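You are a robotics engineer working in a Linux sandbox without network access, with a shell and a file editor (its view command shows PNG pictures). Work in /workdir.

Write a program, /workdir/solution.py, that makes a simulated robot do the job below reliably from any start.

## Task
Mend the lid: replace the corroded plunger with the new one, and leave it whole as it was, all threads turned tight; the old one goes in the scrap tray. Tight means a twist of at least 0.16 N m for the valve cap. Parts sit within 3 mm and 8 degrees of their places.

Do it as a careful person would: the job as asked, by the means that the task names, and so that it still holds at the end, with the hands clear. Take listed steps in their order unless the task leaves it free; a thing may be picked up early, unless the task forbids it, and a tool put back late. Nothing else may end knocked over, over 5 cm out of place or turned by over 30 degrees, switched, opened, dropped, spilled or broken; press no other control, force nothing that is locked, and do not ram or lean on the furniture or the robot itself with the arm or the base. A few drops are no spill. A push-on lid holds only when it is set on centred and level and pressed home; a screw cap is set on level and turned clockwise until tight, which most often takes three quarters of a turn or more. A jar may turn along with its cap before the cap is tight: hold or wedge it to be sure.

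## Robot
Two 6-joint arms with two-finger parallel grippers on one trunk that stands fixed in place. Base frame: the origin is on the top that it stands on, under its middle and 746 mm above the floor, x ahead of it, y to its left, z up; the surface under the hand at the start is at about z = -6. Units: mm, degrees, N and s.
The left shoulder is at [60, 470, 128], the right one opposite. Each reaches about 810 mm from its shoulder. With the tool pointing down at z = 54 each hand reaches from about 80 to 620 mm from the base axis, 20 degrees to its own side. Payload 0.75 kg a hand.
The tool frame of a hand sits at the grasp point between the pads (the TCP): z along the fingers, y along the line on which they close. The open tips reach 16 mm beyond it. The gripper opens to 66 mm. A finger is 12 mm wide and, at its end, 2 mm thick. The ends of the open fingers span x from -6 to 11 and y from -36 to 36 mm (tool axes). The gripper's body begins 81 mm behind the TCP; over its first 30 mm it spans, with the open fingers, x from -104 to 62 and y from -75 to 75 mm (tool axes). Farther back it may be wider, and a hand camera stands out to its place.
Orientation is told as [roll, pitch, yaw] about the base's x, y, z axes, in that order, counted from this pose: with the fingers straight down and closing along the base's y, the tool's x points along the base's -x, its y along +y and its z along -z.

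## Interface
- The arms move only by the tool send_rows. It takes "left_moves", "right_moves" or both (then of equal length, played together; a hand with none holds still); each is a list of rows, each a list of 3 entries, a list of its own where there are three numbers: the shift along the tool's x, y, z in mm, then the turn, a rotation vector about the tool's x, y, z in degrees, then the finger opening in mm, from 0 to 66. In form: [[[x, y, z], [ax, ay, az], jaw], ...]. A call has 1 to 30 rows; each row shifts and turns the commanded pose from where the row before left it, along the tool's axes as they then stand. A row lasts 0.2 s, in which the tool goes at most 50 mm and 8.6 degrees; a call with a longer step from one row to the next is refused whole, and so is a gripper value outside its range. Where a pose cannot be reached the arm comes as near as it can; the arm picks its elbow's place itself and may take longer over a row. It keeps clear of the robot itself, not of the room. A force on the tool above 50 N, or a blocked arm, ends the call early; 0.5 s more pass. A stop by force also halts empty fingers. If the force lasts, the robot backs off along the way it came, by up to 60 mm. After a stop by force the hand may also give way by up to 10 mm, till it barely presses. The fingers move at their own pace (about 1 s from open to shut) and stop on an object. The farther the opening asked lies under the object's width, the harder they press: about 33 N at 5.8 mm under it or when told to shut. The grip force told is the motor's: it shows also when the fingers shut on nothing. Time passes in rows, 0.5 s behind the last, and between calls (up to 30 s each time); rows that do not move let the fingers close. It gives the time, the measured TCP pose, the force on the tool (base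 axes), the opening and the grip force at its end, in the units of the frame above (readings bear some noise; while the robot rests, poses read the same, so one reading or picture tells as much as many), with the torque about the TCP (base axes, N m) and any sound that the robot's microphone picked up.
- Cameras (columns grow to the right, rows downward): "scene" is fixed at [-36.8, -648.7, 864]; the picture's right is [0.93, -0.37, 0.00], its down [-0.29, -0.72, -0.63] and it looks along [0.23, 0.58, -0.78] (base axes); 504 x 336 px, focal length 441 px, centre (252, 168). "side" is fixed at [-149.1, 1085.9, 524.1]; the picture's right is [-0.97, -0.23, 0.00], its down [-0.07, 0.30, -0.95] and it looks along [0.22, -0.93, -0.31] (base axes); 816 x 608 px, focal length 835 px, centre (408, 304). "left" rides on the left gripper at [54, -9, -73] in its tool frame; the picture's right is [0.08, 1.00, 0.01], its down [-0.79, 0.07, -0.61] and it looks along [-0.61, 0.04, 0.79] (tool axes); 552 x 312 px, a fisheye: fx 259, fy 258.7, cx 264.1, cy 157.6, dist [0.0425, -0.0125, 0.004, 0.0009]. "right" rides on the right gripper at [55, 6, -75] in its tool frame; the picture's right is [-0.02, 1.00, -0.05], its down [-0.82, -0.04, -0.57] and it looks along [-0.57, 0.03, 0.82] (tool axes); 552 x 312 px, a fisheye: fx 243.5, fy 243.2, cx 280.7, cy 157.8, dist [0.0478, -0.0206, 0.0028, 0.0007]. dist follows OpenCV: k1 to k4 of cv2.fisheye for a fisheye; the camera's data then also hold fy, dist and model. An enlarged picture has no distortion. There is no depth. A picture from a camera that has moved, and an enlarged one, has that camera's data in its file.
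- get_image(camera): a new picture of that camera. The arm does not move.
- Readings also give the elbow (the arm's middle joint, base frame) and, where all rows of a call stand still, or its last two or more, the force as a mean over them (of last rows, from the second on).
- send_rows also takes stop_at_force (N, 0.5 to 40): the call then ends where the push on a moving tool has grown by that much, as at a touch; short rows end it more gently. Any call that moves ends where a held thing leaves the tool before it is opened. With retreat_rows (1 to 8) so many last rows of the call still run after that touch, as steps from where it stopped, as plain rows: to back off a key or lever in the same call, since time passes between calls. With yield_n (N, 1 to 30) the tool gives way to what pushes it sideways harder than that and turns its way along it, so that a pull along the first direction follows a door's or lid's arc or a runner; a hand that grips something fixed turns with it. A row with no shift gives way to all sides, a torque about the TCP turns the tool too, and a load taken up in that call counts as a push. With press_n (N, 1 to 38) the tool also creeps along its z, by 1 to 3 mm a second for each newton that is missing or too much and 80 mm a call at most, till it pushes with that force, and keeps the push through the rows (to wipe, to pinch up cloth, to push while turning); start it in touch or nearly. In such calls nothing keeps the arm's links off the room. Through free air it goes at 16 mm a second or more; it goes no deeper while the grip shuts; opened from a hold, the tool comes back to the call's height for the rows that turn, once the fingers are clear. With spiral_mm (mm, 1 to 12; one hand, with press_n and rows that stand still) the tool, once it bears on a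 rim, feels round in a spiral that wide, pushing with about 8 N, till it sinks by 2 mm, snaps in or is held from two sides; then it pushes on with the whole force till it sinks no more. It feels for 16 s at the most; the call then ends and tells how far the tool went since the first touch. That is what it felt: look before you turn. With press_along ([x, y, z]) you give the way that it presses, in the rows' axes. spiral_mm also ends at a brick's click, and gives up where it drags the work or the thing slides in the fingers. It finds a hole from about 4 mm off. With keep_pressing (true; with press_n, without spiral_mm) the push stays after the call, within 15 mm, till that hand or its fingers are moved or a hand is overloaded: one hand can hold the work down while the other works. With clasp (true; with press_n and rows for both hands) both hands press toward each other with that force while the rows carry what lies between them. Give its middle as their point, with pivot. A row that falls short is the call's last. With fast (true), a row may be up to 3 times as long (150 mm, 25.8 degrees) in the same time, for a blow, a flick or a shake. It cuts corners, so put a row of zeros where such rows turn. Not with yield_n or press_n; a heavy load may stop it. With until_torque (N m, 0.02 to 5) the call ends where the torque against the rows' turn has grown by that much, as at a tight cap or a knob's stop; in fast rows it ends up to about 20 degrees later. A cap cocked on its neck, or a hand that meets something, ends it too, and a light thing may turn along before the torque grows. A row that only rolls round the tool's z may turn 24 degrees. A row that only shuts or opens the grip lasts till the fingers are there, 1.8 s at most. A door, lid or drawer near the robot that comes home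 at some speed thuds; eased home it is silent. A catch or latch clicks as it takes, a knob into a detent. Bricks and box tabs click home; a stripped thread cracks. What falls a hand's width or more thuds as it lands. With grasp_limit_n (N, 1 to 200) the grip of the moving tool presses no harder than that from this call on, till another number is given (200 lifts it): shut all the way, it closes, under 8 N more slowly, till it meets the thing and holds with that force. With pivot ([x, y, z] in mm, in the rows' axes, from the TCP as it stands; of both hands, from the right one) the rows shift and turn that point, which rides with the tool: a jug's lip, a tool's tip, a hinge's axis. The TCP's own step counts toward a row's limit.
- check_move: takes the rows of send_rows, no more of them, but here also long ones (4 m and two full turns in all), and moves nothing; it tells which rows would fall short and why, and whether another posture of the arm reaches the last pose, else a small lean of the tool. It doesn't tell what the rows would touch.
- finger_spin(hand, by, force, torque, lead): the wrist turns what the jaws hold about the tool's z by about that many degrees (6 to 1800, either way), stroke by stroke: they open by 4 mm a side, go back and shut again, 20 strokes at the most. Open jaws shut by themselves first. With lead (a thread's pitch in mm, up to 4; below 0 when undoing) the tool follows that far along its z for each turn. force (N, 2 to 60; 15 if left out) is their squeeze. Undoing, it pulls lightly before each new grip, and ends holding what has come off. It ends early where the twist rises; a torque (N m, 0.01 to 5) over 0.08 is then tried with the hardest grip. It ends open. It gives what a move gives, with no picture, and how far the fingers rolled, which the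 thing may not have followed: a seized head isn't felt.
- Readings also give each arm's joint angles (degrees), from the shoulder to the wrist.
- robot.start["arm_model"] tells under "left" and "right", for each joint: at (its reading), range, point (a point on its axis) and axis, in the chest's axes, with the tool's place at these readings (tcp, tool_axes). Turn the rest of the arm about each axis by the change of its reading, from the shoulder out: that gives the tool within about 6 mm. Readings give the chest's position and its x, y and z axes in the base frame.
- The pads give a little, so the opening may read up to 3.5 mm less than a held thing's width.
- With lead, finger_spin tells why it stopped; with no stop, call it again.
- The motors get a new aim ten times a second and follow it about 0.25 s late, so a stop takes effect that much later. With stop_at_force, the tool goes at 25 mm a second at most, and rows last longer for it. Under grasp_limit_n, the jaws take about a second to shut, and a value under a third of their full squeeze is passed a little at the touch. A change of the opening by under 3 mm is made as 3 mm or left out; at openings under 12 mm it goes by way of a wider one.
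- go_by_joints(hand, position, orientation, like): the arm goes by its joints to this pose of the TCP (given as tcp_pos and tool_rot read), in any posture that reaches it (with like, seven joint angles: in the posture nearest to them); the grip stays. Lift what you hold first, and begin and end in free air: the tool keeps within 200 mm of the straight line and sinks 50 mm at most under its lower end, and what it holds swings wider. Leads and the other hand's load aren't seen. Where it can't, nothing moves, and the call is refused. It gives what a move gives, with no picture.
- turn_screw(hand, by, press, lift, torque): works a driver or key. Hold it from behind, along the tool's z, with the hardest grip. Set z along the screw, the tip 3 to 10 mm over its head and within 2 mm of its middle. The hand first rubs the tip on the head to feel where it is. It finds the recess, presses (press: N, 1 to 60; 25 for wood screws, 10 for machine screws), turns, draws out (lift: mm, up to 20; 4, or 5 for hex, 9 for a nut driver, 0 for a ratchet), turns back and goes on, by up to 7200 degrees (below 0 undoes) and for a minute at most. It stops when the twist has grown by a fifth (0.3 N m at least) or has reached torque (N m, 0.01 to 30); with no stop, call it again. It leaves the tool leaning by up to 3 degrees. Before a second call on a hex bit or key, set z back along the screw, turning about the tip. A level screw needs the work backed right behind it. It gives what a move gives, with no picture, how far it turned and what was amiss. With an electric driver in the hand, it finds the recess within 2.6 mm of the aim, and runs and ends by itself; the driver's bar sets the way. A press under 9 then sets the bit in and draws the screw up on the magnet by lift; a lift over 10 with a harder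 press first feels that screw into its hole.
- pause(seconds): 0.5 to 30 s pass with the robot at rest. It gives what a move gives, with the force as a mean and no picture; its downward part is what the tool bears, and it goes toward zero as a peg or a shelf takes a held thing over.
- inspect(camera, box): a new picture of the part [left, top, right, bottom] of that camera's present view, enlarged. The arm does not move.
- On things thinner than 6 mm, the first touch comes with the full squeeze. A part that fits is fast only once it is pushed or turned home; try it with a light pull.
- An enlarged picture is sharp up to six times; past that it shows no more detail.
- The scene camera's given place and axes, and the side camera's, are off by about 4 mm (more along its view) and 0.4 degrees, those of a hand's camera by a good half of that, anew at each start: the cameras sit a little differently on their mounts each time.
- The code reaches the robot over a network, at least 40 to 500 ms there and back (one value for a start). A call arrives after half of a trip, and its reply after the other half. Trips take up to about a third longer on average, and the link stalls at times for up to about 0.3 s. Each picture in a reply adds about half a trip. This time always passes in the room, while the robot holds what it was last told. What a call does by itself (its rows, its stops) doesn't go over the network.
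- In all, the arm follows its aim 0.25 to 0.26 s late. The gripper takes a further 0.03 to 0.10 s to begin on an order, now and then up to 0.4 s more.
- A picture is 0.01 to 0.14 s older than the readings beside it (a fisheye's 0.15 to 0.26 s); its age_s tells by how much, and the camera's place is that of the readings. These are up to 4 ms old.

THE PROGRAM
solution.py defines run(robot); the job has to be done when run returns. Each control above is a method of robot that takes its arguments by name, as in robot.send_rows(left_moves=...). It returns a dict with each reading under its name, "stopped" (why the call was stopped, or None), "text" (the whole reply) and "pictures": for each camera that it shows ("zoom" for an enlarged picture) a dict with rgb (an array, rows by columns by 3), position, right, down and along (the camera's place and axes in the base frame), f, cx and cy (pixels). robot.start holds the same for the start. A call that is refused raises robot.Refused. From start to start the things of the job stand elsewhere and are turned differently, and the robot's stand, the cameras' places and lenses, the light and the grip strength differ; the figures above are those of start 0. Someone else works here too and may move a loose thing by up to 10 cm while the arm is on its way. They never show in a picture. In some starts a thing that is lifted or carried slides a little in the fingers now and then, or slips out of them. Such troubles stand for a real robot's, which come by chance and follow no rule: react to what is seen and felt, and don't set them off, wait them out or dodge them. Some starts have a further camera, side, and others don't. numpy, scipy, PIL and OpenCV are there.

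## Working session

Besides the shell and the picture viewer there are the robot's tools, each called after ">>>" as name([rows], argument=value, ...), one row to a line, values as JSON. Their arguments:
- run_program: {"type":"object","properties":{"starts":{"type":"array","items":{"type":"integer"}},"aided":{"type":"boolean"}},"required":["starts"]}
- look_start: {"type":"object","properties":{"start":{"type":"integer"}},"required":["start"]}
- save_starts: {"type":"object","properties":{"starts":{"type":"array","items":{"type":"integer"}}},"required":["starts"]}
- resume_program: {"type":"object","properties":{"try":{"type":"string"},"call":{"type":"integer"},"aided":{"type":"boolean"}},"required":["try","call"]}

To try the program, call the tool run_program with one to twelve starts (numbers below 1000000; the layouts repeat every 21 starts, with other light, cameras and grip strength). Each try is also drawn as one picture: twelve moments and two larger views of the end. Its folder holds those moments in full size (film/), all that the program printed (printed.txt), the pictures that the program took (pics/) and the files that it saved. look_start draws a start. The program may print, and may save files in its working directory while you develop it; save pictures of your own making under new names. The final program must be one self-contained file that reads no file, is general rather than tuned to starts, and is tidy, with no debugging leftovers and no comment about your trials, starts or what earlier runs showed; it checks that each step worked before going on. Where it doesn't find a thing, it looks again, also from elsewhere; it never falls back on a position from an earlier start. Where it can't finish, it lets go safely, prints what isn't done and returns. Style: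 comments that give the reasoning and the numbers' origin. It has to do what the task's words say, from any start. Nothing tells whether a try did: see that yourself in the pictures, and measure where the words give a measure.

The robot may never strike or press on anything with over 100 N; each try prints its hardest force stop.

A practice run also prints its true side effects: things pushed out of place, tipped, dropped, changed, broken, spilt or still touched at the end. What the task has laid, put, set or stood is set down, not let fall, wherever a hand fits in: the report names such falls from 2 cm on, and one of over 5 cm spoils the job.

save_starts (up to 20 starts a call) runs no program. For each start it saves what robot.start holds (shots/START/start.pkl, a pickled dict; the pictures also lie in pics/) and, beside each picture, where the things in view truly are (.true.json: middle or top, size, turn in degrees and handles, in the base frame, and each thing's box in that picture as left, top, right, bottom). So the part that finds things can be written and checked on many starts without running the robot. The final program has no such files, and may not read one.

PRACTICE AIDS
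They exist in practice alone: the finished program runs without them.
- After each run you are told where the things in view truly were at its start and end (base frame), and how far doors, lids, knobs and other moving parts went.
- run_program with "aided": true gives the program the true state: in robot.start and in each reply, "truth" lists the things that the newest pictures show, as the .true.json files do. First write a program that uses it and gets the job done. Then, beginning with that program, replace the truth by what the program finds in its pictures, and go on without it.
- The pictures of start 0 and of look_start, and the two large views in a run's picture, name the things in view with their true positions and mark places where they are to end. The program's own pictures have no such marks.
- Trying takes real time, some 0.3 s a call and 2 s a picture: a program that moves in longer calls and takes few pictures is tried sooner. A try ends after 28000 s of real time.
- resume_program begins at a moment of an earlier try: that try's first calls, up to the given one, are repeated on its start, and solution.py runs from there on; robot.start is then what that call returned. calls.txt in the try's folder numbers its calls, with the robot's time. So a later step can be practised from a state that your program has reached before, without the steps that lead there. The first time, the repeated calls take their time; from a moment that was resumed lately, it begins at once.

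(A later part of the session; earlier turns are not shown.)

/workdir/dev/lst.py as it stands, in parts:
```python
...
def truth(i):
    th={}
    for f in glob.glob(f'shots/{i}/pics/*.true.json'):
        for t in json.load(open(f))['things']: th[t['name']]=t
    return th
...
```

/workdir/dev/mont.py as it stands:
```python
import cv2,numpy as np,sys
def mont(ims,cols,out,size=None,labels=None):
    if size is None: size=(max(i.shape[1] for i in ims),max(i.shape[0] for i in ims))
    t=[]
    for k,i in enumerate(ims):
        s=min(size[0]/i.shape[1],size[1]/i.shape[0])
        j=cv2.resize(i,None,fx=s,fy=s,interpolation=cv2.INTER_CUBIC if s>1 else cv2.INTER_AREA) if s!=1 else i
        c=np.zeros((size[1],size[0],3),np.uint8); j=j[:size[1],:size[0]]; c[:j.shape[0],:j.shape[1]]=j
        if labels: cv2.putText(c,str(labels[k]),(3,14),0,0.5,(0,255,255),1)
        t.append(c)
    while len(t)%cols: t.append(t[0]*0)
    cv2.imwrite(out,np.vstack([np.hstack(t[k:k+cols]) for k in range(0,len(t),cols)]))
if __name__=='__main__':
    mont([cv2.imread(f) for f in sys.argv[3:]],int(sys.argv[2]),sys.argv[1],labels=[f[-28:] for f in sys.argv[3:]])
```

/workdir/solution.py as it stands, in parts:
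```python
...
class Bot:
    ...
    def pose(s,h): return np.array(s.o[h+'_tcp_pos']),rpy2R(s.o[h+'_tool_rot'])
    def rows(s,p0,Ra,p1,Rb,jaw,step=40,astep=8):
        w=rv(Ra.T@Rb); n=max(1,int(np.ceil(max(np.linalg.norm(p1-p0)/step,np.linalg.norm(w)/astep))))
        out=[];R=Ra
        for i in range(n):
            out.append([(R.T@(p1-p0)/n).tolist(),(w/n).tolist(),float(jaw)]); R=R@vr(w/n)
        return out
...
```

```bash
mkdir -p /workdir/src && cd /workdir && cat > src/10_geom.py <<'E'
import cv2
import numpy as np
from scipy.optimize import least_squares
from scipy.spatial.transform import Rotation

UP = np.array([0.0, 0.0, 1.0])
TOOL_DOWN = np.diag([-1.0, 1.0, -1.0])   # the tool's axes at roll = pitch = yaw = 0
OPEN = 66.0                              # widest opening of the fingers
TIP = 16.0                               # the fingertips reach this far beyond the TCP


def turn(vector):
    """Rotation matrix of a rotation vector in degrees."""
    return cv2.Rodrigues(np.radians(np.asarray(vector, float)))[0]


def turn_of(matrix):
    """Rotation vector in degrees of a rotation matrix."""
    return Rotation.from_matrix(matrix).as_rotvec(degrees=True)


def norm(v):
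    return np.linalg.norm(v, axis=-1)


def unit(v):
    return v / (norm(v)[..., None] + 1e-12)


def wrap(angle):
    return (angle + 180.0) % 360.0 - 180.0


def bearing(v):
    return float(np.degrees(np.arctan2(v[1], v[0])))


def heading(angle):
    a = np.radians(angle)
    return np.stack([np.cos(a), np.sin(a), 0.0 * a], -1)


E
cat > src/20_arm.py <<'E'
class Arm:
    """One arm: its kinematics, and moves that allow for its soft, sticky joints."""

    JOINTS = [0, 1, 3, 4, 5, 6]          # the third of the seven listed joints is fixed
    # Measured: each joint trails its command by this many degrees before it slides ...
    BAND = np.array([0.35, 0.6, 0.35, 0.12, 0.15, 0.12])
    # ... and beyond that acts as a spring of this many N m per radian.
    SPRING = np.array([48.0, 134.0, 190.0, 48.0, 40.0, 30.0])

    def __init__(self, robot, hand):
        self.robot, self.hand = robot, hand
        model = robot.start["arm_model"][hand]
        chest = np.array(robot.start["chest position"])
        self.q_model = np.array(model["at"])[self.JOINTS]
        self.points = np.array(model["point"])[self.JOINTS] + chest
        self.axes = unit(np.array(model["axis"])[self.JOINTS])
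        self.limits = np.array(model["range"])[self.JOINTS]
        self.tcp_model = np.array(model["tcp"]) + chest
        self.rot_model = Rotation.from_matrix(np.array(model["tool_axes"]).T).as_matrix()
        self.shoulder = self.points[1]
        self.bias = np.zeros(6)          # sag of each joint under its command, learnt on the way
        self.skew = np.zeros(2)          # true minus read angle about the two wrist axes
        self.note(robot.start)
        self.aim = (self.pos, self.rot_read)
        self.jaw = OPEN

    def forward(self, q):
        """TCP, tool axes and Jacobian (mm and degrees per degree) at the joint angles q."""
        rot, shift, axes, points = np.eye(3), np.zeros(3), [], []
        for axis, point, angle in zip(self.axes, self.points, q - self.q_model):
            axes.append(rot @ axis)
            points.append(rot @ point + shift)
            step = turn(axis * angle)
            shift = shift + rot @ (point - step @ point)
            rot = rot @ step
        pos, axes = rot @ self.tcp_model + shift, np.array(axes)
        jacobian = np.vstack([np.radians(np.cross(axes, pos - np.array(points)).T), axes.T])
        return pos, rot @ self.rot_model, jacobian

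    def inverse(self, pos, rot, q):
        q = np.array(q, float)
        for _ in range(30):
            at, axes, jacobian = self.forward(q)
            miss = np.r_[pos - at, turn_of(rot @ axes.T)]
            if abs(miss).max() < 2e-3:
                break
            step = np.linalg.solve(jacobian.T @ jacobian + 1e-4 * np.eye(6), jacobian.T @ miss)
            q += step * min(1.0, 20.0 / abs(step).max())
        return q

    def correction(self, q):
        """Rotation from the tool's axes as read to the true ones."""
        return turn(self.forward(q)[2][3:, 3:5] @ self.skew)

    def note(self, reply):
        hand = self.hand
        self.pos = np.array(reply[hand + "_tcp_pos"], float)
        self.rot_read = Rotation.from_euler("xyz", reply[hand + "_tool_rot"], degrees=True).as_matrix() @ TOOL_DOWN
        self.q = self.inverse(self.pos, self.rot_read, np.array(reply[hand + "_joint angles"])[self.JOINTS])
        self.width = reply[hand + "_gripper_width"]
        self.force = np.array(reply[hand + "_contact_force"])
        self.twist = reply[hand + "_moment"][2]

    @property
    def rot(self):
        return self.correction(self.q) @ self.rot_read

    @property
    def roll(self):
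        """The last joint's angle, counted clockwise as seen from above."""
        return self.q[5] if self.hand == "right" else -self.q[5]

    @property
    def yaw(self):
        return bearing(self.pos - self.shoulder) - self.roll + wrap(
            bearing(self.rot[:, 1]) - 90.0 - bearing(self.pos - self.shoulder) + self.roll)

    def play(self, rows, **options):
        """Send rows and keep track of the commanded pose. Returns why the arm stopped, if it did."""
        for first in range(0, len(rows), 30):
            part = rows[first:first + 30]
            moves = [[list(map(float, s)), list(map(float, t)), float(self.jaw)] for s, t in part]
            reply = self.robot.send_rows(**{self.hand + "_moves": moves}, **options)
            self.note(reply)
            if reply["stopped"] or "now the measured one" in reply["text"]:
                self.aim = (self.pos, self.rot_read)
                return reply["stopped"] or "fell short"
            for shift, twist in part:
                self.aim = (self.aim[0] + self.aim[1] @ shift, self.aim[1] @ turn(twist))
        return None

    def command(self, joints, rest=0, **options):
        """Lead the commanded pose through these joint angles."""
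        rows, (pos, rot) = [], self.aim
        for q in joints:
            to, axes, _ = self.forward(q)
            twist = turn_of(rot.T @ axes)
            count = int(max(norm(to - pos) / 49.0, norm(twist) / 8.5)) + 1   # a row's limits
            rows += [((rot @ turn(twist * i / count)).T @ (to - pos) / count, twist / count) for i in range(count)]
            pos, rot = to, axes
        return self.play(rows + [(np.zeros(3), np.zeros(3))] * rest, **options)

    def posture(self, pos, yaw, q=None):
        """Joint angles that put the tool truly upright at pos."""
        q = np.array(self.q if q is None else q)
        sign = 1.0 if self.hand == "right" else -1.0
        q[0] = sign * bearing(pos - self.shoulder)
        q[5] = q[0] - sign * yaw
        for _ in range(2):
            q = self.inverse(pos, self.correction(q).T @ turn(yaw * UP) @ TOOL_DOWN, q)
        return q

    def glide(self, pos, yaw=None, step=40.0, gain=1.0, rest=0, **options):
        """Go straight to pos. Each joint's command leads by its friction band, so the tool keeps to the line."""
        pos, begin, yaw_now = np.array(pos, float), self.q, self.yaw
        yaw = yaw_now if yaw is None else yaw
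        count = int(max(norm(pos - self.pos) / step, abs(yaw - yaw_now) / 8.0)) + 1
        path, q, way = [], self.q, np.zeros(6)
        for t in np.arange(1, count + 1) / count:
            then = self.posture(self.pos + t * (pos - self.pos), yaw_now + t * (yaw - yaw_now), q)
            way = np.where(abs(then - q) * count > 0.04, np.sign(then - q), 0.0)
            path.append(then + self.bias + 0.9 * way * self.BAND)
            q = then
        stopped = self.command(path, rest, **options)
        if not stopped:
            lag = path[-1] - self.q
            slid = self.bias + gain * (lag - way * self.BAND - self.bias)
            stuck = np.clip(self.bias + gain * 0.1 * way, lag - self.BAND, lag + self.BAND) if gain else self.bias
            self.bias = np.where((abs(self.q - begin) > 0.06) & (way != 0), slid, stuck)
        return stopped

    def settle(self, pos, yaw=None, within=0.6, step=40.0):
        yaw = self.yaw if yaw is None else yaw
        for attempt in range(8):
            self.glide(pos, yaw, step, gain=0.6 if attempt else 1.0)
            if norm(self.pos - pos) < within:
                break
        return attempt + 1

    def spin(self, angle, step=24.0, **options):
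        count = int(abs(angle) / step) + 1
        return self.play([(np.zeros(3), UP * angle / count)] * count, **options)

    def fingers(self, opening, **options):
        self.jaw = opening
        return self.play([(np.zeros(3), np.zeros(3))] * 2, **options)

    def push(self, force):
        """Bear straight down with this force: wind each joint's spring by the torque that it needs."""
        torque = np.degrees(self.forward(self.q)[2][2]) / 1000.0 * -force
        now = self.inverse(*self.aim, self.q)
        then = self.q + self.bias + np.degrees(torque / self.SPRING)
        return self.command([now + t * (then - now) for t in (0.25, 0.5, 0.75, 1.0)])


E
cat > dev/spy.py <<'E'

import pickle as _pk
np.set_printoptions(precision=2, suppress=True, linewidth=220)
class Spy:
    def __init__(s, r):
        s.r = r; s.start = r.start; s.Refused = r.Refused; s.log = [('start', {}, r.start)]; s.truth = {}; s.n = 0
        s._t(r.start)
    def _t(s, o):
        for t in o.get('truth', []) or []: s.truth[t['name']] = t
    def __getattr__(s, n):
        f = getattr(s.r, n)
        def g(**k):
            o = f(**k); s.n += 1; s._t(o)
            c = dict(o)
            if c.get('pictures'): c['pictures'] = {a: {**p, 'rgb': cv2.imencode('.png', p['rgb'])[1]} for a, p in c['pictures'].items()}
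            s.log.append((n, k, c))
            if o.get('stopped'): print('   !! call', s.n, n, 'stopped:', o['stopped'])
            return o
        return g
    def save(s): _pk.dump(s.log, open('log.pkl', 'wb'))
    def tr(s, cam=None, *names):
        if cam: s.get_image(camera=cam)
        print('     T', ' | '.join('%s %s y%s t%s %s' % (n[:8], t['centre'], t['yaw'], t['tilt'], t['foot_top_z']) for n, t in s.truth.items() if n in ('aluminium cooker lid', 'valve cap', 'corroded plunger', 'new plunger')))
    def at(s, n): return np.array(s.truth[n]['centre'])
def show(a, t=''): print(t, a.robot.n, a.pos, 'yaw %.1f roll %.1f' % (a.yaw, a.roll), 'ax', np.degrees(a.rot[:2, 2]), 'F', a.force, 'Mz', a.twist, 'w', a.width, 'b', a.bias)
E
cat > dev/e8.py <<'E'
def run(robot):
    robot.start={**robot.start,**robot.pause(seconds=.5)}
    r=Spy(robot); h='right'; a=Arm(r,h)
    a.skew=np.linalg.solve(a.forward(a.q)[2][3:5,3:5],[-2.1,-1.5]); print(a.skew)
    Z=lambda: r.inspect(camera=h,box=[170,20,350,200])
    try:
        show(a); a.spin(170); show(a)
        c=np.array([162.2,-85,48.5]); yaw=75
        print(a.settle(c+[0,0,45],yaw)); show(a); Z()
        a.fingers(40)
        a.glide(c,yaw,step=8); show(a); print(a.settle(c,yaw)); show(a); Z()
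        a.fingers(0); show(a); Z(); r.tr()
        a.glide(c+[0,0,8],yaw,step=3); show(a); r.tr(h)
        a.glide(c+[0,0,30],yaw,step=4); show(a); Z(); r.tr()
        a.glide(c+[0,0,30]+heading(yaw)*30,yaw,step=8); show(a); Z(); r.tr()
        a.glide(c+[0,0,30]-heading(yaw)*30,yaw,step=8); show(a); Z(); r.tr()
        t=np.array([150,-260,0.]); t=np.array([170,-200,0.])
        a.glide(t+[0,0,80],yaw); a.settle(t+[0,0,40],yaw,step=10); show(a); r.tr(h)
        dz=r.truth['corroded plunger']['foot_top_z'][0]+6
        a.glide(a.pos-[0,0,dz+1],yaw,step=3,gain=0); show(a); Z(); r.tr()
        a.fingers(24); show(a); Z(); r.tr()
        a.fingers(40); a.glide(a.pos+[0,0,40],yaw,step=8); show(a); Z(); r.tr()
    finally: r.save()
E
cat src/10_geom.py src/20_arm.py dev/spy.py dev/e8.py > solution.py
```

```text
(no output)
```

>>> resume_program(try="011_start0", call=87, aided=true)

```text
start 0: the program ran to its end; ended at 189 s after 39 calls; force stops 9, the hardest at 73 N; side effects: none; picture: runs/012_start0/film.png
truly, at the start (base frame, mm): aluminium cooker lid middle [164.0, -56.0, 12.0], turned -86.0 degrees; vent weight middle [162.0, -23.0, 27.0], turned -86.0 degrees; new plunger middle [41.0, 125.0, 6.0], turned -52.0 degrees; valve cap middle [167.0, -90.0, 33.0], turned -86.0 degrees; scrap top [50.0, -191.0, -2.0], turned -105.0 degrees; lid leaflet middle [440.0, 33.0, 118.0], turned -95.0 degrees; lidless cooker pot middle [359.0, -479.0, 77.0], turned -134.0 degrees; scrap tray middle [50.0, -191.0, 5.0], turned -105.0 degrees
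truly, at the end (base frame, mm): aluminium cooker lid middle [171.0, -163.0, 24.0], turned -88.0 degrees; vent weight middle [173.0, -130.0, 39.0], turned -87.0 degrees; new plunger middle [41.0, 125.0, 6.0], turned -52.0 degrees; valve cap middle [249.0, -199.0, 9.0], turned 139.0 degrees; corroded plunger middle [176.0, -197.0, 41.0], turned -87.0 degrees; scrap top [50.0, -191.0, -2.0], turned -105.0 degrees; scrap tray middle [50.0, -191.0, 5.0], turned -105.0 degrees; lidless cooker pot middle [359.0, -479.0, 77.0], turned -134.0 degrees; lid leaflet middle [440.0, 33.0, 118.0], turned -95.0 degrees
readings are from after the stop); the commanded pose is now the measured one
   !! call 27 send_rows stopped: stopped in row 3 (right hand): the force on the tool passed its limit at 68 N (the readings are from after the stop); the commanded pose is now the measured one
   !! call 28 send_rows stopped: stopped in row 3 (right hand): the force on the tool passed its limit at 68 N (the readings are from after the stop); the commanded pose is now the measured one
   !! call 29 send_rows stopped: stopped in row 3 (right hand): the force on the tool passed its limit at 67 N (the readings are from after the stop); the commanded pose is now the measured one
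   !! call 30 send_rows stopped: stopped in row 3 (right hand): the force on the tool passed its limit at 71 N (the readings are from after the stop); the commanded pose is now the measured one
 30 [ 171.5 -194.2   60.4] yaw 75.5 roll -9.2 ax [0.29 1.31] F [-0.7 -1.4  3.1] Mz 0.02 w 11.5 b [-0.09  0.59  0.55  0.04 -0.31 -0.35]
     T aluminiu [171.0, -164.0, 24.0] y-88.0 t10 [-10.0, 58.0] | new plun [41.0, 125.0, 6.0] y-52.0 t0 [-6.0, 19.0] | valve ca [249.0, -199.0, 9.0] y139.0 t0 [-6.0, 25.0] | corroded [176.0, -197.0, 46.0] y-83.0 t14 [31.0, 60.0]
   !! call 32 send_rows stopped: stopped in row 6 (right hand): the force on the tool passed its limit at 60 N (the readings are from after the stop); the commanded pose is now the measured one
 32 [ 171.7 -193.7   60.4] yaw 75.5 roll -9.3 ax [0.04 0.75] F [ 0.9 -2.   2.7] Mz 0.01 w 11.5 b [-0.09  0.59  0.55  0.04 -0.31 -0.35]
     T aluminiu [171.0, -163.0, 24.0] y-88.0 t10 [-10.0, 58.0] | new plun [41.0, 125.0, 6.0] y-52.0 t0 [-6.0, 19.0] | valve ca [249.0, -199.0, 9.0] y139.0 t0 [-6.0, 25.0] | corroded [176.0, -196.0, 46.0] y-83.0 t14 [31.0, 60.0]
 34 [ 172.3 -193.8   60.4] yaw 75.5 roll -9.4 ax [0.04 0.75] F [ 0.4 -0.9  0.6] Mz 0.02 w 24.4 b [-0.09  0.59  0.55  0.04 -0.31 -0.35]
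     T aluminiu [171.0, -163.0, 24.0] y-88.0 t10 [-9.0, 57.0] | new plun [41.0, 125.0, 6.0] y-52.0 t0 [-6.0, 19.0] | valve ca [249.0, -199.0, 9.0] y139.0 t0 [-6.0, 25.0] | corroded [176.0, -197.0, 41.0] y-87.0 t10 [27.0, 55.0]
 37 [ 171.6 -196.5   92.2] yaw 75.4 roll -9.3 ax [-0.53 -0.89] F [-0.6  1.1 -4. ] Mz 0.08 w 39.6 b [ 0.1  -0.18 -0.25  0.02  0.31  0.28]
     T aluminiu [171.0, -163.0, 24.0] y-88.0 t10 [-9.0, 57.0] | new plun [41.0, 125.0, 6.0] y-52.0 t0 [-6.0, 19.0] | valve ca [249.0, -199.0, 9.0] y139.0 t0 [-6.0, 25.0] | corroded [176.0, -197.0, 41.0] y-87.0 t10 [27.0, 55.0]
```

```bash
cd /workdir && cut -c1-330 runs/012_start0/printed.txt | head -40; ls runs/012_start0/pics/*.png; python3 dev/mont.py dev/a.png 3 $(ls runs/012_start0/pics/*zoom.png | head -6)
```

```text
[-2.53  1.18]
 0 [ 209.6 -180.2  103.7] yaw 231.5 roll -167.7 ax [ 1.64 -1.93] F [ 1.9  0.2 -3.7] Mz 0.13 w 65.9 b [0. 0. 0. 0. 0. 0.]
 1 [ 209.4 -179.8  105.3] yaw 61.9 roll 1.8 ax [ 1.57 -1.78] F [ 1.   1.1 -2.2] Mz 0.11 w 65.9 b [0. 0. 0. 0. 0. 0.]
3
 4 [162.  -85.3  93.7] yaw 75.4 roll -1.5 ax [-0.14 -0.08] F [ 1.2  5.1 -0.6] Mz -0.11 w 65.9 b [-0.41  0.23  0.49  0.25 -0.54 -0.56]
 7 [162.5 -85.1  49.6] yaw 75.4 roll -1.5 ax [0.01 0.3 ] F [0.3 0.  4.2] Mz 0.0 w 40.0 b [-0.36  0.44  0.27  0.25 -0.32 -0.07]
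3
 10 [162.  -84.6  48.3] yaw 74.5 roll -0.3 ax [0.11 0.21] F [ 0.1 -2.  -2.4] Mz 0.04 w 40.0 b [-0.27  0.33  0.35  0.27 -0.38 -0.13]
 12 [162.  -85.5  48.2] yaw 74.4 roll -0.3 ax [ 0.03 -0.07] F [-0.5 -3.7 -0.1] Mz 0.11 w 14.4 b [-0.27  0.33  0.35  0.27 -0.38 -0.13]
     T aluminiu [164.0, -53.0, 12.0] y-86.0 t0 [-6.0, 31.0] | new plun [41.0, 125.0, 6.0] y-52.0 t0 [-6.0, 19.0] | valve ca [237.0, -186.0, 9.0] y126.0 t0 [-6.0, 25.0] | corroded [166.0, -87.0, 31.0] y-86.0 t0 [18.0, 43.0]
 14 [162.1 -86.8  52.6] yaw 74.5 roll -0.4 ax [-0.02 -0.69] F [ 1.3  1.3 -7.7] Mz -0.11 w 14.4 b [-0.27 -0.06  0.22  0.35 -0.45 -0.74]
     T aluminiu [164.0, -55.0, 15.0] y-86.0 t2 [-7.0, 38.0] | new plun [41.0, 125.0, 6.0] y-52.0 t0 [-6.0, 19.0] | valve ca [237.0, -186.0, 9.0] y126.0 t0 [-6.0, 25.0] | corroded [166.0, -88.0, 35.0] y-86.0 t2 [22.0, 48.0]
 16 [161.9 -85.5  78. ] yaw 75.3 roll -1.3 ax [-0.03  0.11] F [-0.4  1.9 -7.9] Mz -0.11 w 14.4 b [-0.27  0.11 -0.01  0.35 -0.21 -0.41]
     T aluminiu [162.0, -59.0, 33.0] y-84.0 t18 [-12.0, 78.0] | new plun [41.0, 125.0, 6.0] y-52.0 t0 [-6.0, 19.0] | valve ca [237.0, -186.0, 9.0] y126.0 t0 [-6.0, 25.0] | corroded [166.0, -86.0, 60.0] y-84.0 t18 [46.0, 75.0]
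 18 [169.8 -57.2  78.9] yaw 75.3 roll -1.3 ax [-0.04 -0.1 ] F [-2.7 -9.9 -2.8] Mz 0.06 w 14.4 b [-0.27  0.22 -0.15  0.35 -0.33 -0.14]
     T aluminiu [169.0, -31.0, 34.0] y-84.0 t18 [-12.0, 79.0] | new plun [41.0, 125.0, 6.0] y-52.0 t0 [-6.0, 19.0] | valve ca [237.0, -186.0, 9.0] y126.0 t0 [-6.0, 25.0] | corroded [174.0, -57.0, 61.0] y-84.0 t18 [46.0, 76.0]
 20 [ 156.  -111.    79.6] yaw 75.0 roll -1.2 ax [0.07 0.6 ] F [ 3.  10.1 -3. ] Mz 0.09 w 14.4 b [-0.08  0.17  0.19  0.35  0.02  0.02]
     T aluminiu [156.0, -86.0, 34.0] y-84.0 t19 [-12.0, 81.0] | new plun [41.0, 125.0, 6.0] y-52.0 t0 [-6.0, 19.0] | valve ca [237.0, -186.0, 9.0] y126.0 t0 [-6.0, 25.0] | corroded [160.0, -112.0, 62.0] y-84.0 t19 [48.0, 77.0]
   !! call 23 send_rows stopped: stopped in row 5 (right hand): the force on the tool passed its limit at 58 N (the readings are from after the stop); the commanded pose is now the measured one
   !! call 24 send_rows stopped: stopped in row 3 (right hand): the force on the tool passed its limit at 61 N (the readings are from after the stop); the commanded pose is now the measured one
   !! call 25 send_rows stopped: stopped in row 3 (right hand): the force on the tool passed its limit at 69 N (the readings are from after the stop); the commanded pose is now the measured one
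   !! call 26 send_rows stopped: stopped in row 3 (right hand): the force on the tool passed its limit at 73 N (the readings are from after the stop); the commanded pose is now the measured one
   !! call 27 send_rows stopped: stopped in row 3 (right hand): the force on the tool passed its limit at 68 N (the readings are from after the stop); the commanded pose is now the measured one
   !! call 28 send_rows stopped: stopped in row 3 (right hand): the force on the tool passed its limit at 68 N (the readings are from after the stop); the commanded pose is now the measured one
   !! call 29 send_rows stopped: stopped in row 3 (right hand): the force on the tool passed its limit at 67 N (the readings are from after the stop); the commanded pose is now the measured one
   !! call 30 send_rows stopped: stopped in row 3 (right hand): the force on the tool passed its limit at 71 N (the readings are from after the stop); the commanded pose is now the measured one
 30 [ 171.5 -194.2   60.4] yaw 75.5 roll -9.2 ax [0.29 1.31] F [-0.7 -1.4  3.1] Mz 0.02 w 11.5 b [-0.09  0.59  0.55  0.04 -0.31 -0.35]
     T aluminiu [171.0, -164.0, 24.0] y-88.0 t10 [-10.0, 58.0] | new plun [41.0, 125.0, 6.0] y-52.0 t0 [-6.0, 19.0] | valve ca [249.0, -199.0, 9.0] y139.0 t0 [-6.0, 25.0] | corroded [176.0, -197.0, 46.0] y-83.0 t14 [31.0, 60.0]
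   !! call 32 send_rows stopped: stopped in row 6 (right hand): the force on the tool passed its limit at 60 N (the readings are from after the stop); the commanded pose is now the measured one
 32 [ 171.7 -193.7   60.4] yaw 75.5 roll -9.3 ax [0.04 0.75] F [ 0.9 -2.   2.7] Mz 0.01 w 11.5 b [-0.09  0.59  0.55  0.04 -0.31 -0.35]
     T aluminiu [171.0, -163.0, 24.0] y-88.0 t10 [-10.0, 58.0] | new plun [41.0, 125.0, 6.0] y-52.0 t0 [-6.0, 19.0] | valve ca [249.0, -199.0, 9.0] y139.0 t0 [-6.0, 25.0] | corroded [176.0, -196.0, 46.0] y-83.0 t14 [31.0, 60.0]
 34 [ 172.3 -193.8   60.4] yaw 75.5 roll -9.4 ax [0.04 0.75] F [ 0.4 -0.9  0.6] Mz 0.02 w 24.4 b [-0.09  0.59  0.55  0.04 -0.31 -0.35]
     T aluminiu [171.0, -163.0, 24.0] y-88.0 t10 [-9.0, 57.0] | new plun [41.0, 125.0, 6.0] y-52.0 t0 [-6.0, 19.0] | valve ca [249.0, -199.0, 9.0] y139.0 t0 [-6.0, 25.0] | corroded [176.0, -197.0, 41.0] y-87.0 t10 [27.0, 55.0]
 37 [ 171.6 -196.5   92.2] yaw 75.4 roll -9.3 ax [-0.53 -0.89] F [-0.6  1.1 -4. ] Mz 0.08 w 39.6 b [ 0.1  -0.18 -0.25  0.02  0.31  0.28]
     T aluminiu [171.0, -163.0, 24.0] y-88.0 t10 [-9.0, 57.0] | new plun [41.0, 125.0, 6.0] y-52.0 t0 [-6.0, 19.0] | valve ca [249.0, -199.0, 9.0] y139.0 t0 [-6.0, 25.0] | corroded [176.0, -197.0, 41.0] y-87.0 t10 [27.0, 55.0]
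runs/012_start0/pics/120_zoom.png
runs/012_start0/pics/127_zoom.png
runs/012_start0/pics/129_zoom.png
runs/012_start0/pics/132_right.png
runs/012_start0/pics/134_zoom.png
runs/012_start0/pics/136_zoom.png
runs/012_start0/pics/139_zoom.png
runs/012_start0/pics/150_right.png
runs/012_start0/pics/153_zoom.png
runs/012_start0/pics/155_zoom.png
runs/012_start0/pics/158_zoom.png
```

View /workdir/dev/a.png

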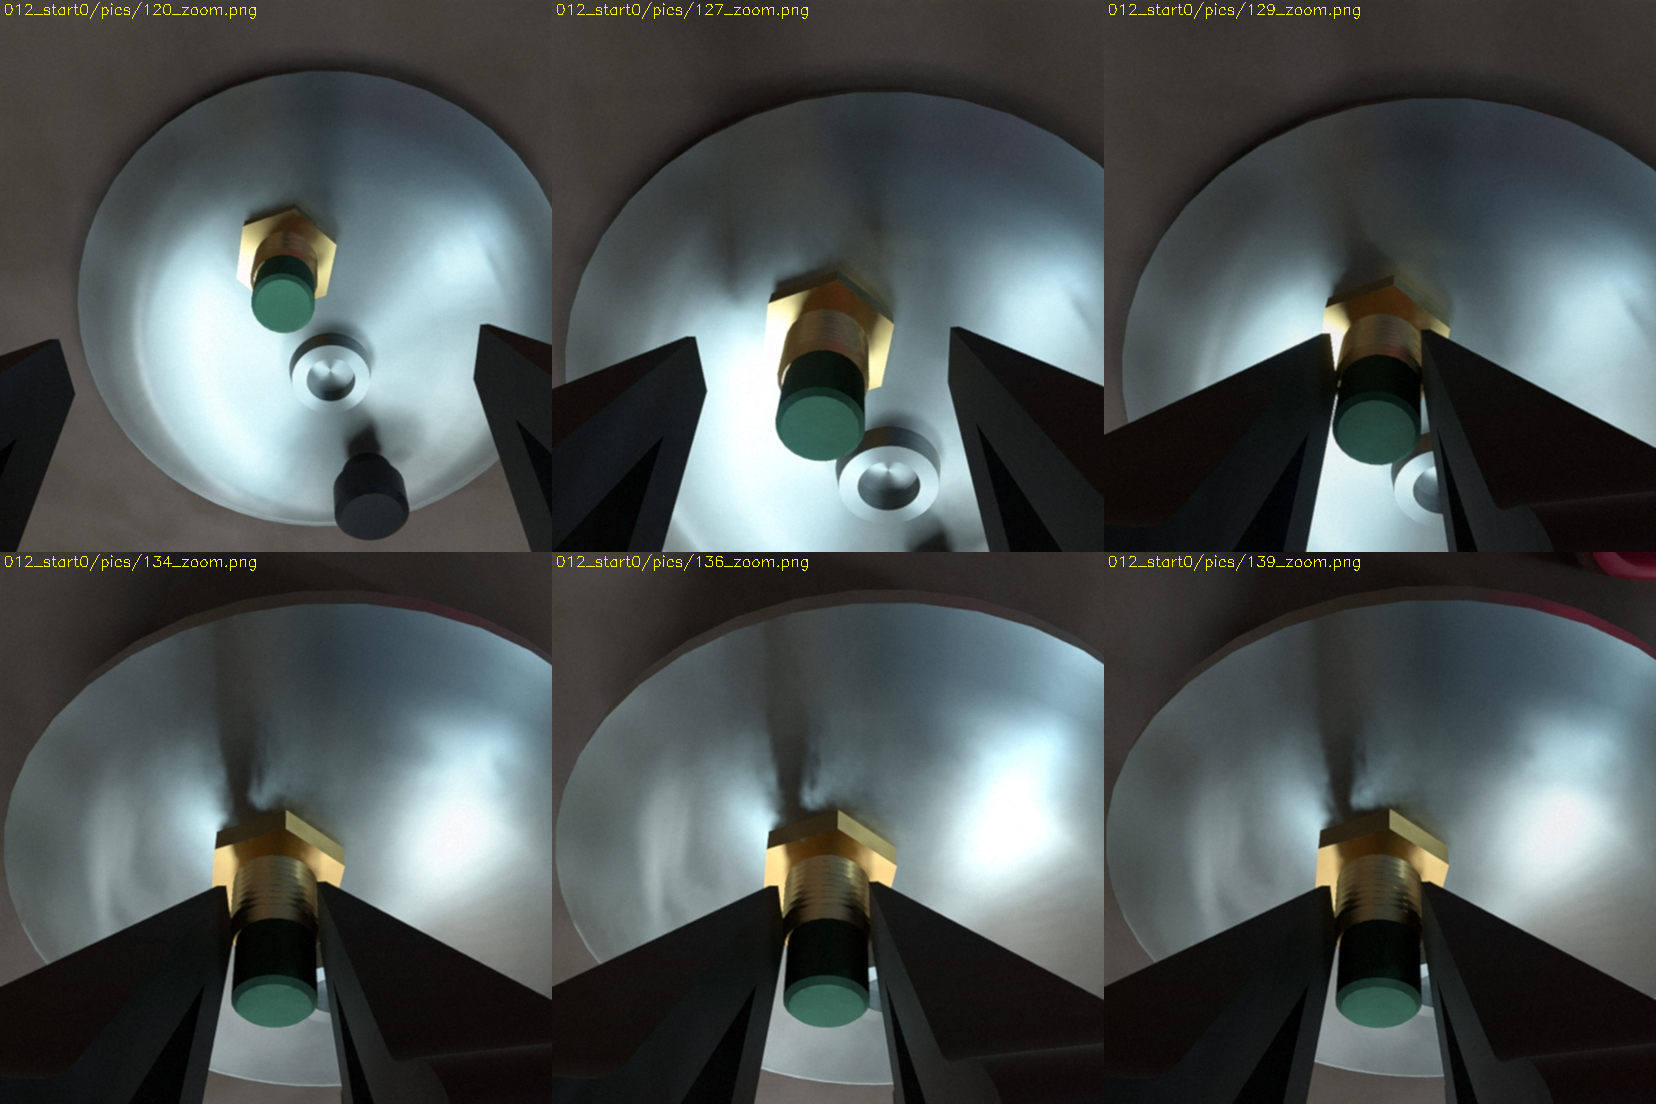

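```bash
cd /workdir && python3 - <<'E'
s=open('src/20_arm.py').read()
s=s.replace("""            self.glide(pos, yaw, step, gain=0.6 if attempt else 1.0)
""","""            if self.glide(pos, yaw, step, gain=0.6 if attempt else 1.0):
                raise RuntimeError('stopped')
""")
open('src/20_arm.py','w').write(s)
s=open('dev/e8.py').read()
s=s.replace("48.5]","52]").replace("""        a.glide(c+[0,0,30],yaw,step=4)""","""        if r.truth['aluminium cooker lid']['tilt']>0: return
        a.glide(c+[0,0,30],yaw,step=4)""")
open('dev/e8.py','w').write(s)
E
cat src/10_geom.py src/20_arm.py dev/spy.py dev/e8.py > solution.py
```

```text
(no output)
```

>>> resume_program(try="011_start0", call=87, aided=true)

```text
start 0: the program ran to its end; ended at 188 s after 42 calls; force stops 0; side effects: none; picture: runs/013_start0/film.png
truly, at the start (base frame, mm): aluminium cooker lid middle [164.0, -56.0, 12.0], turned -86.0 degrees; vent weight middle [162.0, -23.0, 27.0], turned -86.0 degrees; new plunger middle [41.0, 125.0, 6.0], turned -52.0 degrees; valve cap middle [167.0, -90.0, 33.0], turned -86.0 degrees; scrap top [50.0, -191.0, -2.0], turned -105.0 degrees; lid leaflet middle [440.0, 33.0, 118.0], turned -95.0 degrees; lidless cooker pot middle [359.0, -479.0, 77.0], turned -134.0 degrees; scrap tray middle [50.0, -191.0, 5.0], turned -105.0 degrees
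truly, at the end (base frame, mm): aluminium cooker lid middle [164.0, -53.0, 12.0], turned -86.0 degrees; vent weight middle [162.0, -19.0, 27.0], turned -86.0 degrees; new plunger middle [41.0, 125.0, 6.0], turned -52.0 degrees; valve cap middle [237.0, -186.0, 9.0], turned 126.0 degrees; corroded plunger middle [175.0, -200.0, 6.0], turned -87.0 degrees; scrap top [50.0, -191.0, -2.0], turned -105.0 degrees; scrap tray middle [50.0, -191.0, 5.0], turned -105.0 degrees; lidless cooker pot middle [359.0, -479.0, 77.0], turned -134.0 degrees; lid leaflet middle [440.0, 33.0, 118.0], turned -95.0 degrees
161.6 -85.6  81.4] yaw 74.8 roll -0.7 ax [-0.04 -0.39] F [ 1.1  0.6 -4.8] Mz 0.04 w 11.5 b [ 0.03  0.13  0.45  0.32 -0.52 -0.39]
     T aluminiu [164.0, -53.0, 12.0] y-86.0 t0 [-6.0, 31.0] | new plun [41.0, 125.0, 6.0] y-52.0 t0 [-6.0, 19.0] | valve ca [237.0, -186.0, 9.0] y126.0 t0 [-6.0, 25.0] | corroded [166.0, -87.0, 60.0] y-87.0 t0 [47.0, 73.0]
 21 [169.5 -56.5  83. ] yaw 75.1 roll -1.1 ax [ 0.01 -0.  ] F [-1.7 -8.2 -0.3] Mz -0.06 w 11.5 b [ 0.03  0.24  0.43  0.32 -0.65 -0.3 ]
     T aluminiu [164.0, -53.0, 12.0] y-86.0 t0 [-6.0, 31.0] | new plun [41.0, 125.0, 6.0] y-52.0 t0 [-6.0, 19.0] | valve ca [237.0, -186.0, 9.0] y126.0 t0 [-6.0, 25.0] | corroded [174.0, -58.0, 61.0] y-86.0 t0 [48.0, 74.0]
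 23 [ 154.1 -111.6   83.4] yaw 75.2 roll -1.1 ax [0.1  0.29] F [ 1.7  9.3 -1.5] Mz -0.1 w 11.5 b [-0.09  0.22  0.8   0.32 -0.65 -0.3 ]
     T aluminiu [164.0, -53.0, 12.0] y-86.0 t0 [-6.0, 31.0] | new plun [41.0, 125.0, 6.0] y-52.0 t0 [-6.0, 19.0] | valve ca [237.0, -186.0, 9.0] y126.0 t0 [-6.0, 25.0] | corroded [158.0, -113.0, 62.0] y-86.0 t0 [49.0, 75.0]
 33 [ 170.2 -200.    39.9] yaw 75.1 roll -8.5 ax [ 0.05 -0.04] F [ 1.7  1.7 -4.7] Mz 0.13 w 11.5 b [-0.14  0.69  0.2   0.1  -0.4  -0.04]
     T aluminiu [164.0, -53.0, 12.0] y-86.0 t0 [-6.0, 31.0] | new plun [41.0, 125.0, 6.0] y-52.0 t0 [-6.0, 19.0] | valve ca [237.0, -186.0, 9.0] y126.0 t0 [-6.0, 25.0] | corroded [175.0, -202.0, 20.0] y-87.0 t0 [7.0, 33.0]
 35 [ 170.7 -198.3   26.7] yaw 75.1 roll -8.4 ax [0.15 0.26] F [-0.1  0.9  6.6] Mz 0.08 w 11.5 b [-0.14  0.69  0.2   0.1  -0.4  -0.04]
     T aluminiu [164.0, -53.0, 12.0] y-86.0 t0 [-6.0, 31.0] | new plun [41.0, 125.0, 6.0] y-52.0 t0 [-6.0, 19.0] | valve ca [237.0, -186.0, 9.0] y126.0 t0 [-6.0, 25.0] | corroded [175.0, -200.0, 6.0] y-87.0 t0 [-7.0, 19.0]
 37 [ 170.9 -198.8   26. ] yaw 75.1 roll -8.5 ax [0.14 0.26] F [1.2 0.3 2.6] Mz 0.04 w 23.7 b [-0.14  0.69  0.2   0.1  -0.4  -0.04]
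     T aluminiu [164.0, -53.0, 12.0] y-86.0 t0 [-6.0, 31.0] | new plun [41.0, 125.0, 6.0] y-52.0 t0 [-6.0, 19.0] | valve ca [237.0, -186.0, 9.0] y126.0 t0 [-6.0, 25.0] | corroded [175.0, -200.0, 6.0] y-87.0 t0 [-6.0, 19.0]
 40 [ 171.6 -198.1   65.2] yaw 75.0 roll -8.6 ax [0.15 0.21] F [-0.9  1.4 -5.9] Mz -0.1 w 39.6 b [-0.08  0.61  0.31  0.1  -0.09 -0.07]
     T aluminiu [164.0, -53.0, 12.0] y-86.0 t0 [-6.0, 31.0] | new plun [41.0, 125.0, 6.0] y-52.0 t0 [-6.0, 19.0] | valve ca [237.0, -186.0, 9.0] y126.0 t0 [-6.0, 25.0] | corroded [175.0, -200.0, 6.0] y-87.0 t0 [-6.0, 19.0]
```

```bash
cd /workdir && cut -c1-300 runs/013_start0/printed.txt | head -16; python3 dev/mont.py dev/a.png 3 $(ls runs/013_start0/pics/*zoom.png | sed -n '3p;4p;5p;6p;7p;9p'); tail -42 runs/013_start0/calls.txt | tr '\n' ';'
```

```text
[-2.53  1.18]
 0 [ 209.6 -180.2  103.7] yaw 231.5 roll -167.7 ax [ 1.64 -1.93] F [ 1.9  0.2 -3.7] Mz 0.13 w 65.9 b [0. 0. 0. 0. 0. 0.]
 1 [ 209.3 -179.8  105.3] yaw 62.0 roll 1.7 ax [ 1.57 -1.78] F [ 1.   1.2 -2.2] Mz 0.11 w 65.9 b [0. 0. 0. 0. 0. 0.]
8
 9 [162.7 -85.1  96.9] yaw 74.9 roll -1.0 ax [ 0.11 -0.03] F [-2.4 -7.9 -0.3] Mz 0.06 w 65.9 b [-0.2   0.24  0.44  0.33 -0.5  -0.16]
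 12 [162.6 -83.5  52.8] yaw 74.9 roll -1.1 ax [-0.06  0.34] F [0.6 1.2 3.7] Mz 0.0 w 40.0 b [-0.17  0.17  0.58  0.28 -0.35 -0.06]
1
 13 [162.3 -85.   52.4] yaw 74.9 roll -1.1 ax [-0.17 -0.05] F [ 2.2  5.2 -0.1] Mz 0.0 w 40.0 b [-0.07  0.17  0.65  0.12 -0.55  0.04]
 15 [162.5 -85.1  52.4] yaw 74.9 roll -1.0 ax [-0.09 -0.17] F [2.1 2.7 1.1] Mz 0.11 w 11.5 b [-0.07  0.17  0.65  0.12 -0.55  0.04]
     T aluminiu [164.0, -53.0, 12.0] y-86.0 t0 [-6.0, 31.0] | new plun [41.0, 125.0, 6.0] y-52.0 t0 [-6.0, 19.0] | valve ca [237.0, -186.0, 9.0] y126.0 t0 [-6.0, 25.0] | corroded [166.0, -87.0, 31.0] y-87.0 t0 [18.0, 43.0]
 17 [162.9 -86.1  58.2] yaw 74.9 roll -0.7 ax [ 0.27 -0.06] F [ 0.7  1.  -6.1] Mz 0.06 w 11.5 b [-0.07  0.22  0.32  0.32 -0.17 -0.21]
     T aluminiu [164.0, -53.0, 12.0] y-86.0 t0 [-6.0, 31.0] | new plun [41.0, 125.0, 6.0] y-52.0 t0 [-6.0, 19.0] | valve ca [237.0, -186.0, 9.0] y126.0 t0 [-6.0, 25.0] | corroded [167.0, -88.0, 37.0] y-87.0 t0 [24.0, 49.0]
 19 [161.6 -85.6  81.4] yaw 74.8 roll -0.7 ax [-0.04 -0.39] F [ 1.1  0.6 -4.8] Mz 0.04 w 11.5 b [ 0.03  0.13  0.45  0.32 -0.52 -0.39]
     T aluminiu [164.0, -53.0, 12.0] y-86.0 t0 [-6.0, 31.0] | new plun [41.0, 125.0, 6.0] y-52.0 t0 [-6.0, 19.0] | valve ca [237.0, -186.0, 9.0] y126.0 t0 [-6.0, 25.0] | corroded [166.0, -87.0, 60.0] y-87.0 t0 [47.0, 73.0]
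 21 [169.5 -56.5  83. ] yaw 75.1 roll -1.1 ax [ 0.01 -0.  ] F [-1.7 -8.2 -0.3] Mz -0.06 w 11.5 b [ 0.03  0.24  0.43  0.32 -0.65 -0.3 ]
     T aluminiu [164.0, -53.0, 12.0] y-86.0 t0 [-6.0, 31.0] | new plun [41.0, 125.0, 6.0] y-52.0 t0 [-6.0, 19.0] | valve ca [237.0, -186.0, 9.0] y126.0 t0 [-6.0, 25.0] | corroded [174.0, -58.0, 61.0] y-86.0 t0 [48.0, 74.0]
88 134.7 s pause;89 137.3 s send_rows;90 138.8 s send_rows;91 139.9 s send_rows;92 141.2 s send_rows;93 142.4 s send_rows;94 143.5 s send_rows;95 144.7 s send_rows;96 145.8 s send_rows;97 146.9 s send_rows;98 147.4 s inspect;99 149.3 s send_rows;100 151.5 s send_rows;101 152.6 s send_rows;102 153.0 s inspect;103 155.0 s send_rows;104 155.4 s inspect;105 157.3 s send_rows;106 157.7 s get_image;107 160.1 s send_rows;108 160.5 s inspect;109 162.5 s send_rows;110 162.9 s inspect;111 165.7 s send_rows;112 166.2 s inspect;113 167.9 s send_rows;114 169.9 s send_rows;115 171.0 s send_rows;116 172.1 s send_rows;117 173.4 s send_rows;118 174.6 s send_rows;119 175.7 s send_rows;120 176.9 s send_rows;121 178.0 s send_rows;122 178.4 s get_image;123 180.6 s send_rows;124 181.0 s inspect;125 182.8 s send_rows;126 183.2 s inspect;127 185.0 s send_rows;128 186.9 s send_rows;129 187.4 s inspect;
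```

View /workdir/dev/a.png

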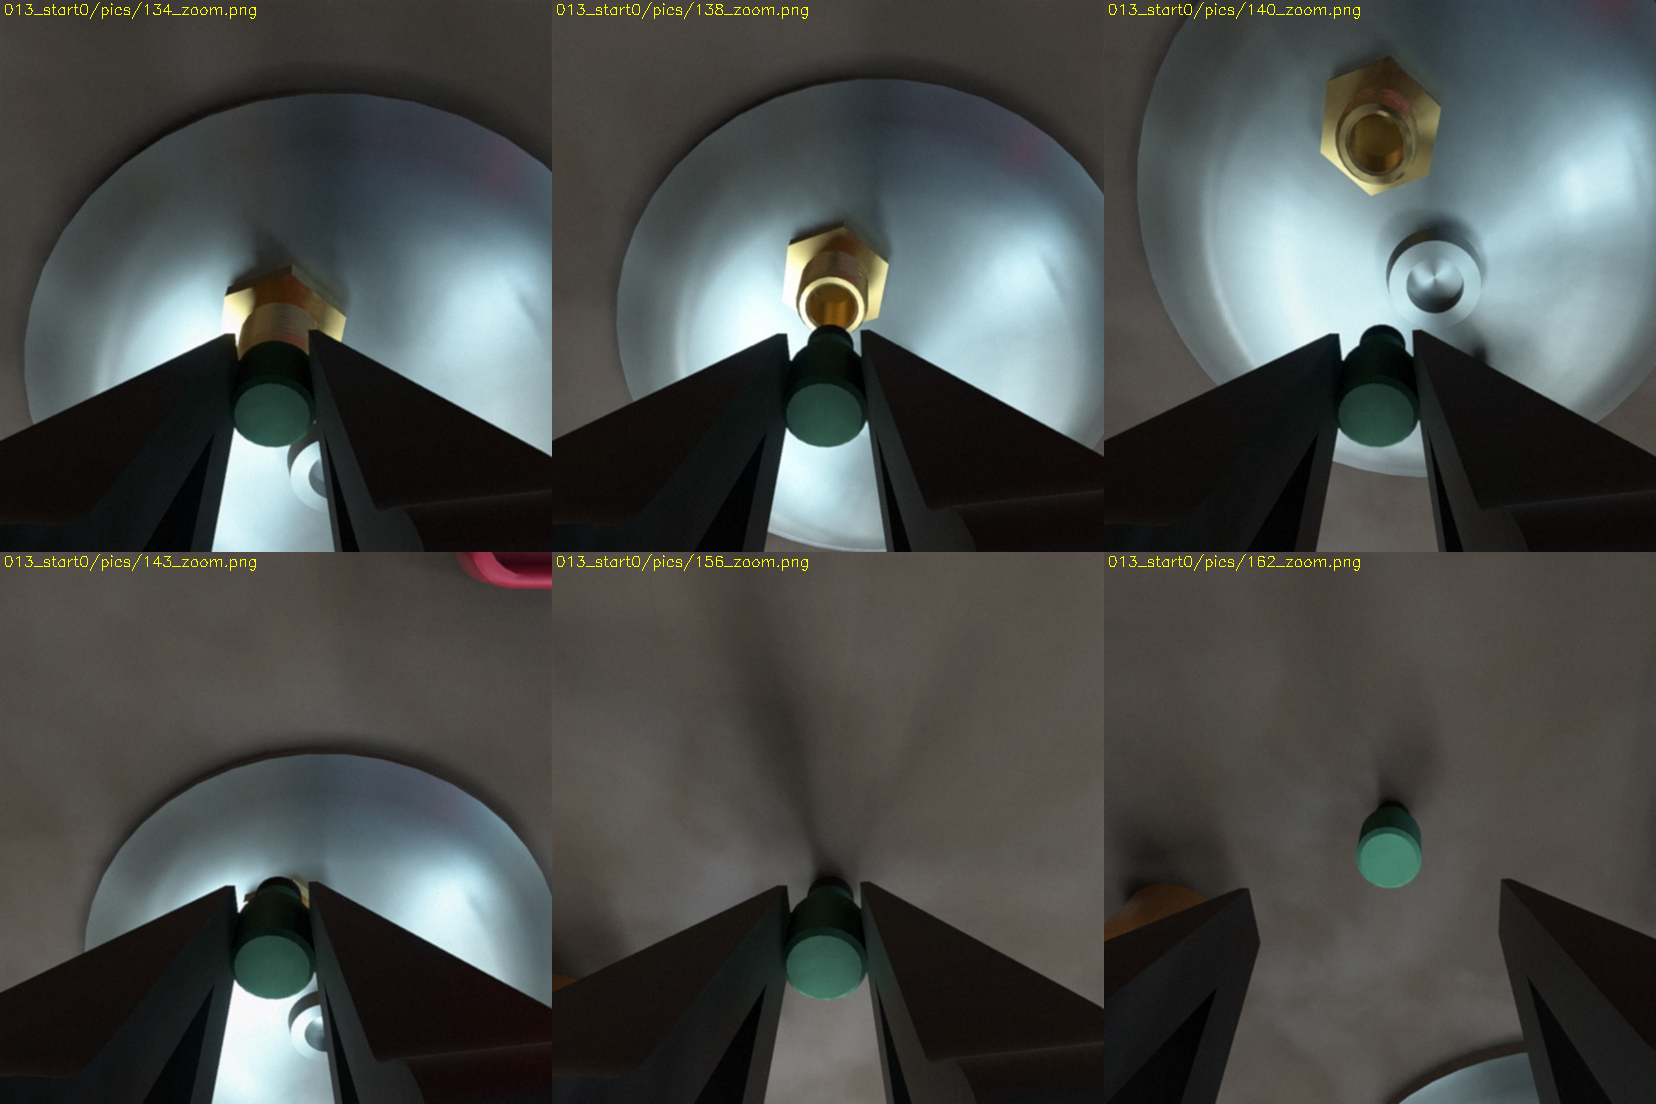

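```bash
cd /workdir && cat > dev/e9.py <<'E'
def run(robot):
    robot.start={**robot.start,**robot.pause(seconds=.5)}
    r=Spy(robot); h='right'; a=Arm(r,h); a.jaw=0
    a.skew=np.array([-2.53,1.18])
    Z=lambda: r.inspect(camera=h,box=[170,20,350,200])
    try:
        c=np.array([162.2,-85,52.4]); yaw=75
        for off in ([0,3,0],[0,0,0]):
            a.settle(c+off+[0,0,20],yaw); show(a,'over'); Z(); r.tr()
            a.glide(c+off,yaw,step=3,gain=0); show(a,'in'); Z(); r.tr()
            if off[1]: a.glide(a.pos+[0,0,20],yaw,step=3); r.tr(h); c[:2]+=r.at('aluminium cooker lid')[:2]-[164,-53]
        a.fingers(30); a.glide(a.pos+[0,0,40],yaw,step=8); a.fingers(56); Z(); r.tr(); seat=r.at('corroded plunger')
        k=np.array([232.5,-184.5,27]); yaw=bearing(c-a.shoulder)+150-20
        a.glide(k+[0,0,65],yaw); a.settle(k+[0,0,40],yaw); Z(); a.glide(k,yaw,step=8); a.settle(k,yaw); Z(); a.fingers(0); show(a,'cap'); Z(); r.tr()
        a.glide(k+[0,0,75],yaw,step=10); yaw+=20; a.settle(c+[0,0,45],yaw); show(a); Z(); r.tr()
        d=seat-r.at('valve cap'); d[2]=0; p=a.pos+d; zs=a.pos[2]-r.truth['valve cap']['foot_top_z'][1]+52
        p[2]=zs+28; a.settle(p,yaw); show(a); Z(); r.tr()
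        for z in (16,8,0,-2):
            p[2]=zs+z; a.glide(p,yaw,step=3,gain=0); show(a,'down %d'%z); Z(); r.tr()
        a.push(8); show(a,'push'); r.tr(h)
        for i in range(5):
            a.spin(60,12); show(a,'spin'); r.tr(h)
        a.push(0); show(a); a.fingers(56); show(a); Z(); r.tr()
    finally: r.save()
E
cat src/10_geom.py src/20_arm.py dev/spy.py dev/e9.py > solution.py
```

```text
(no output)
```

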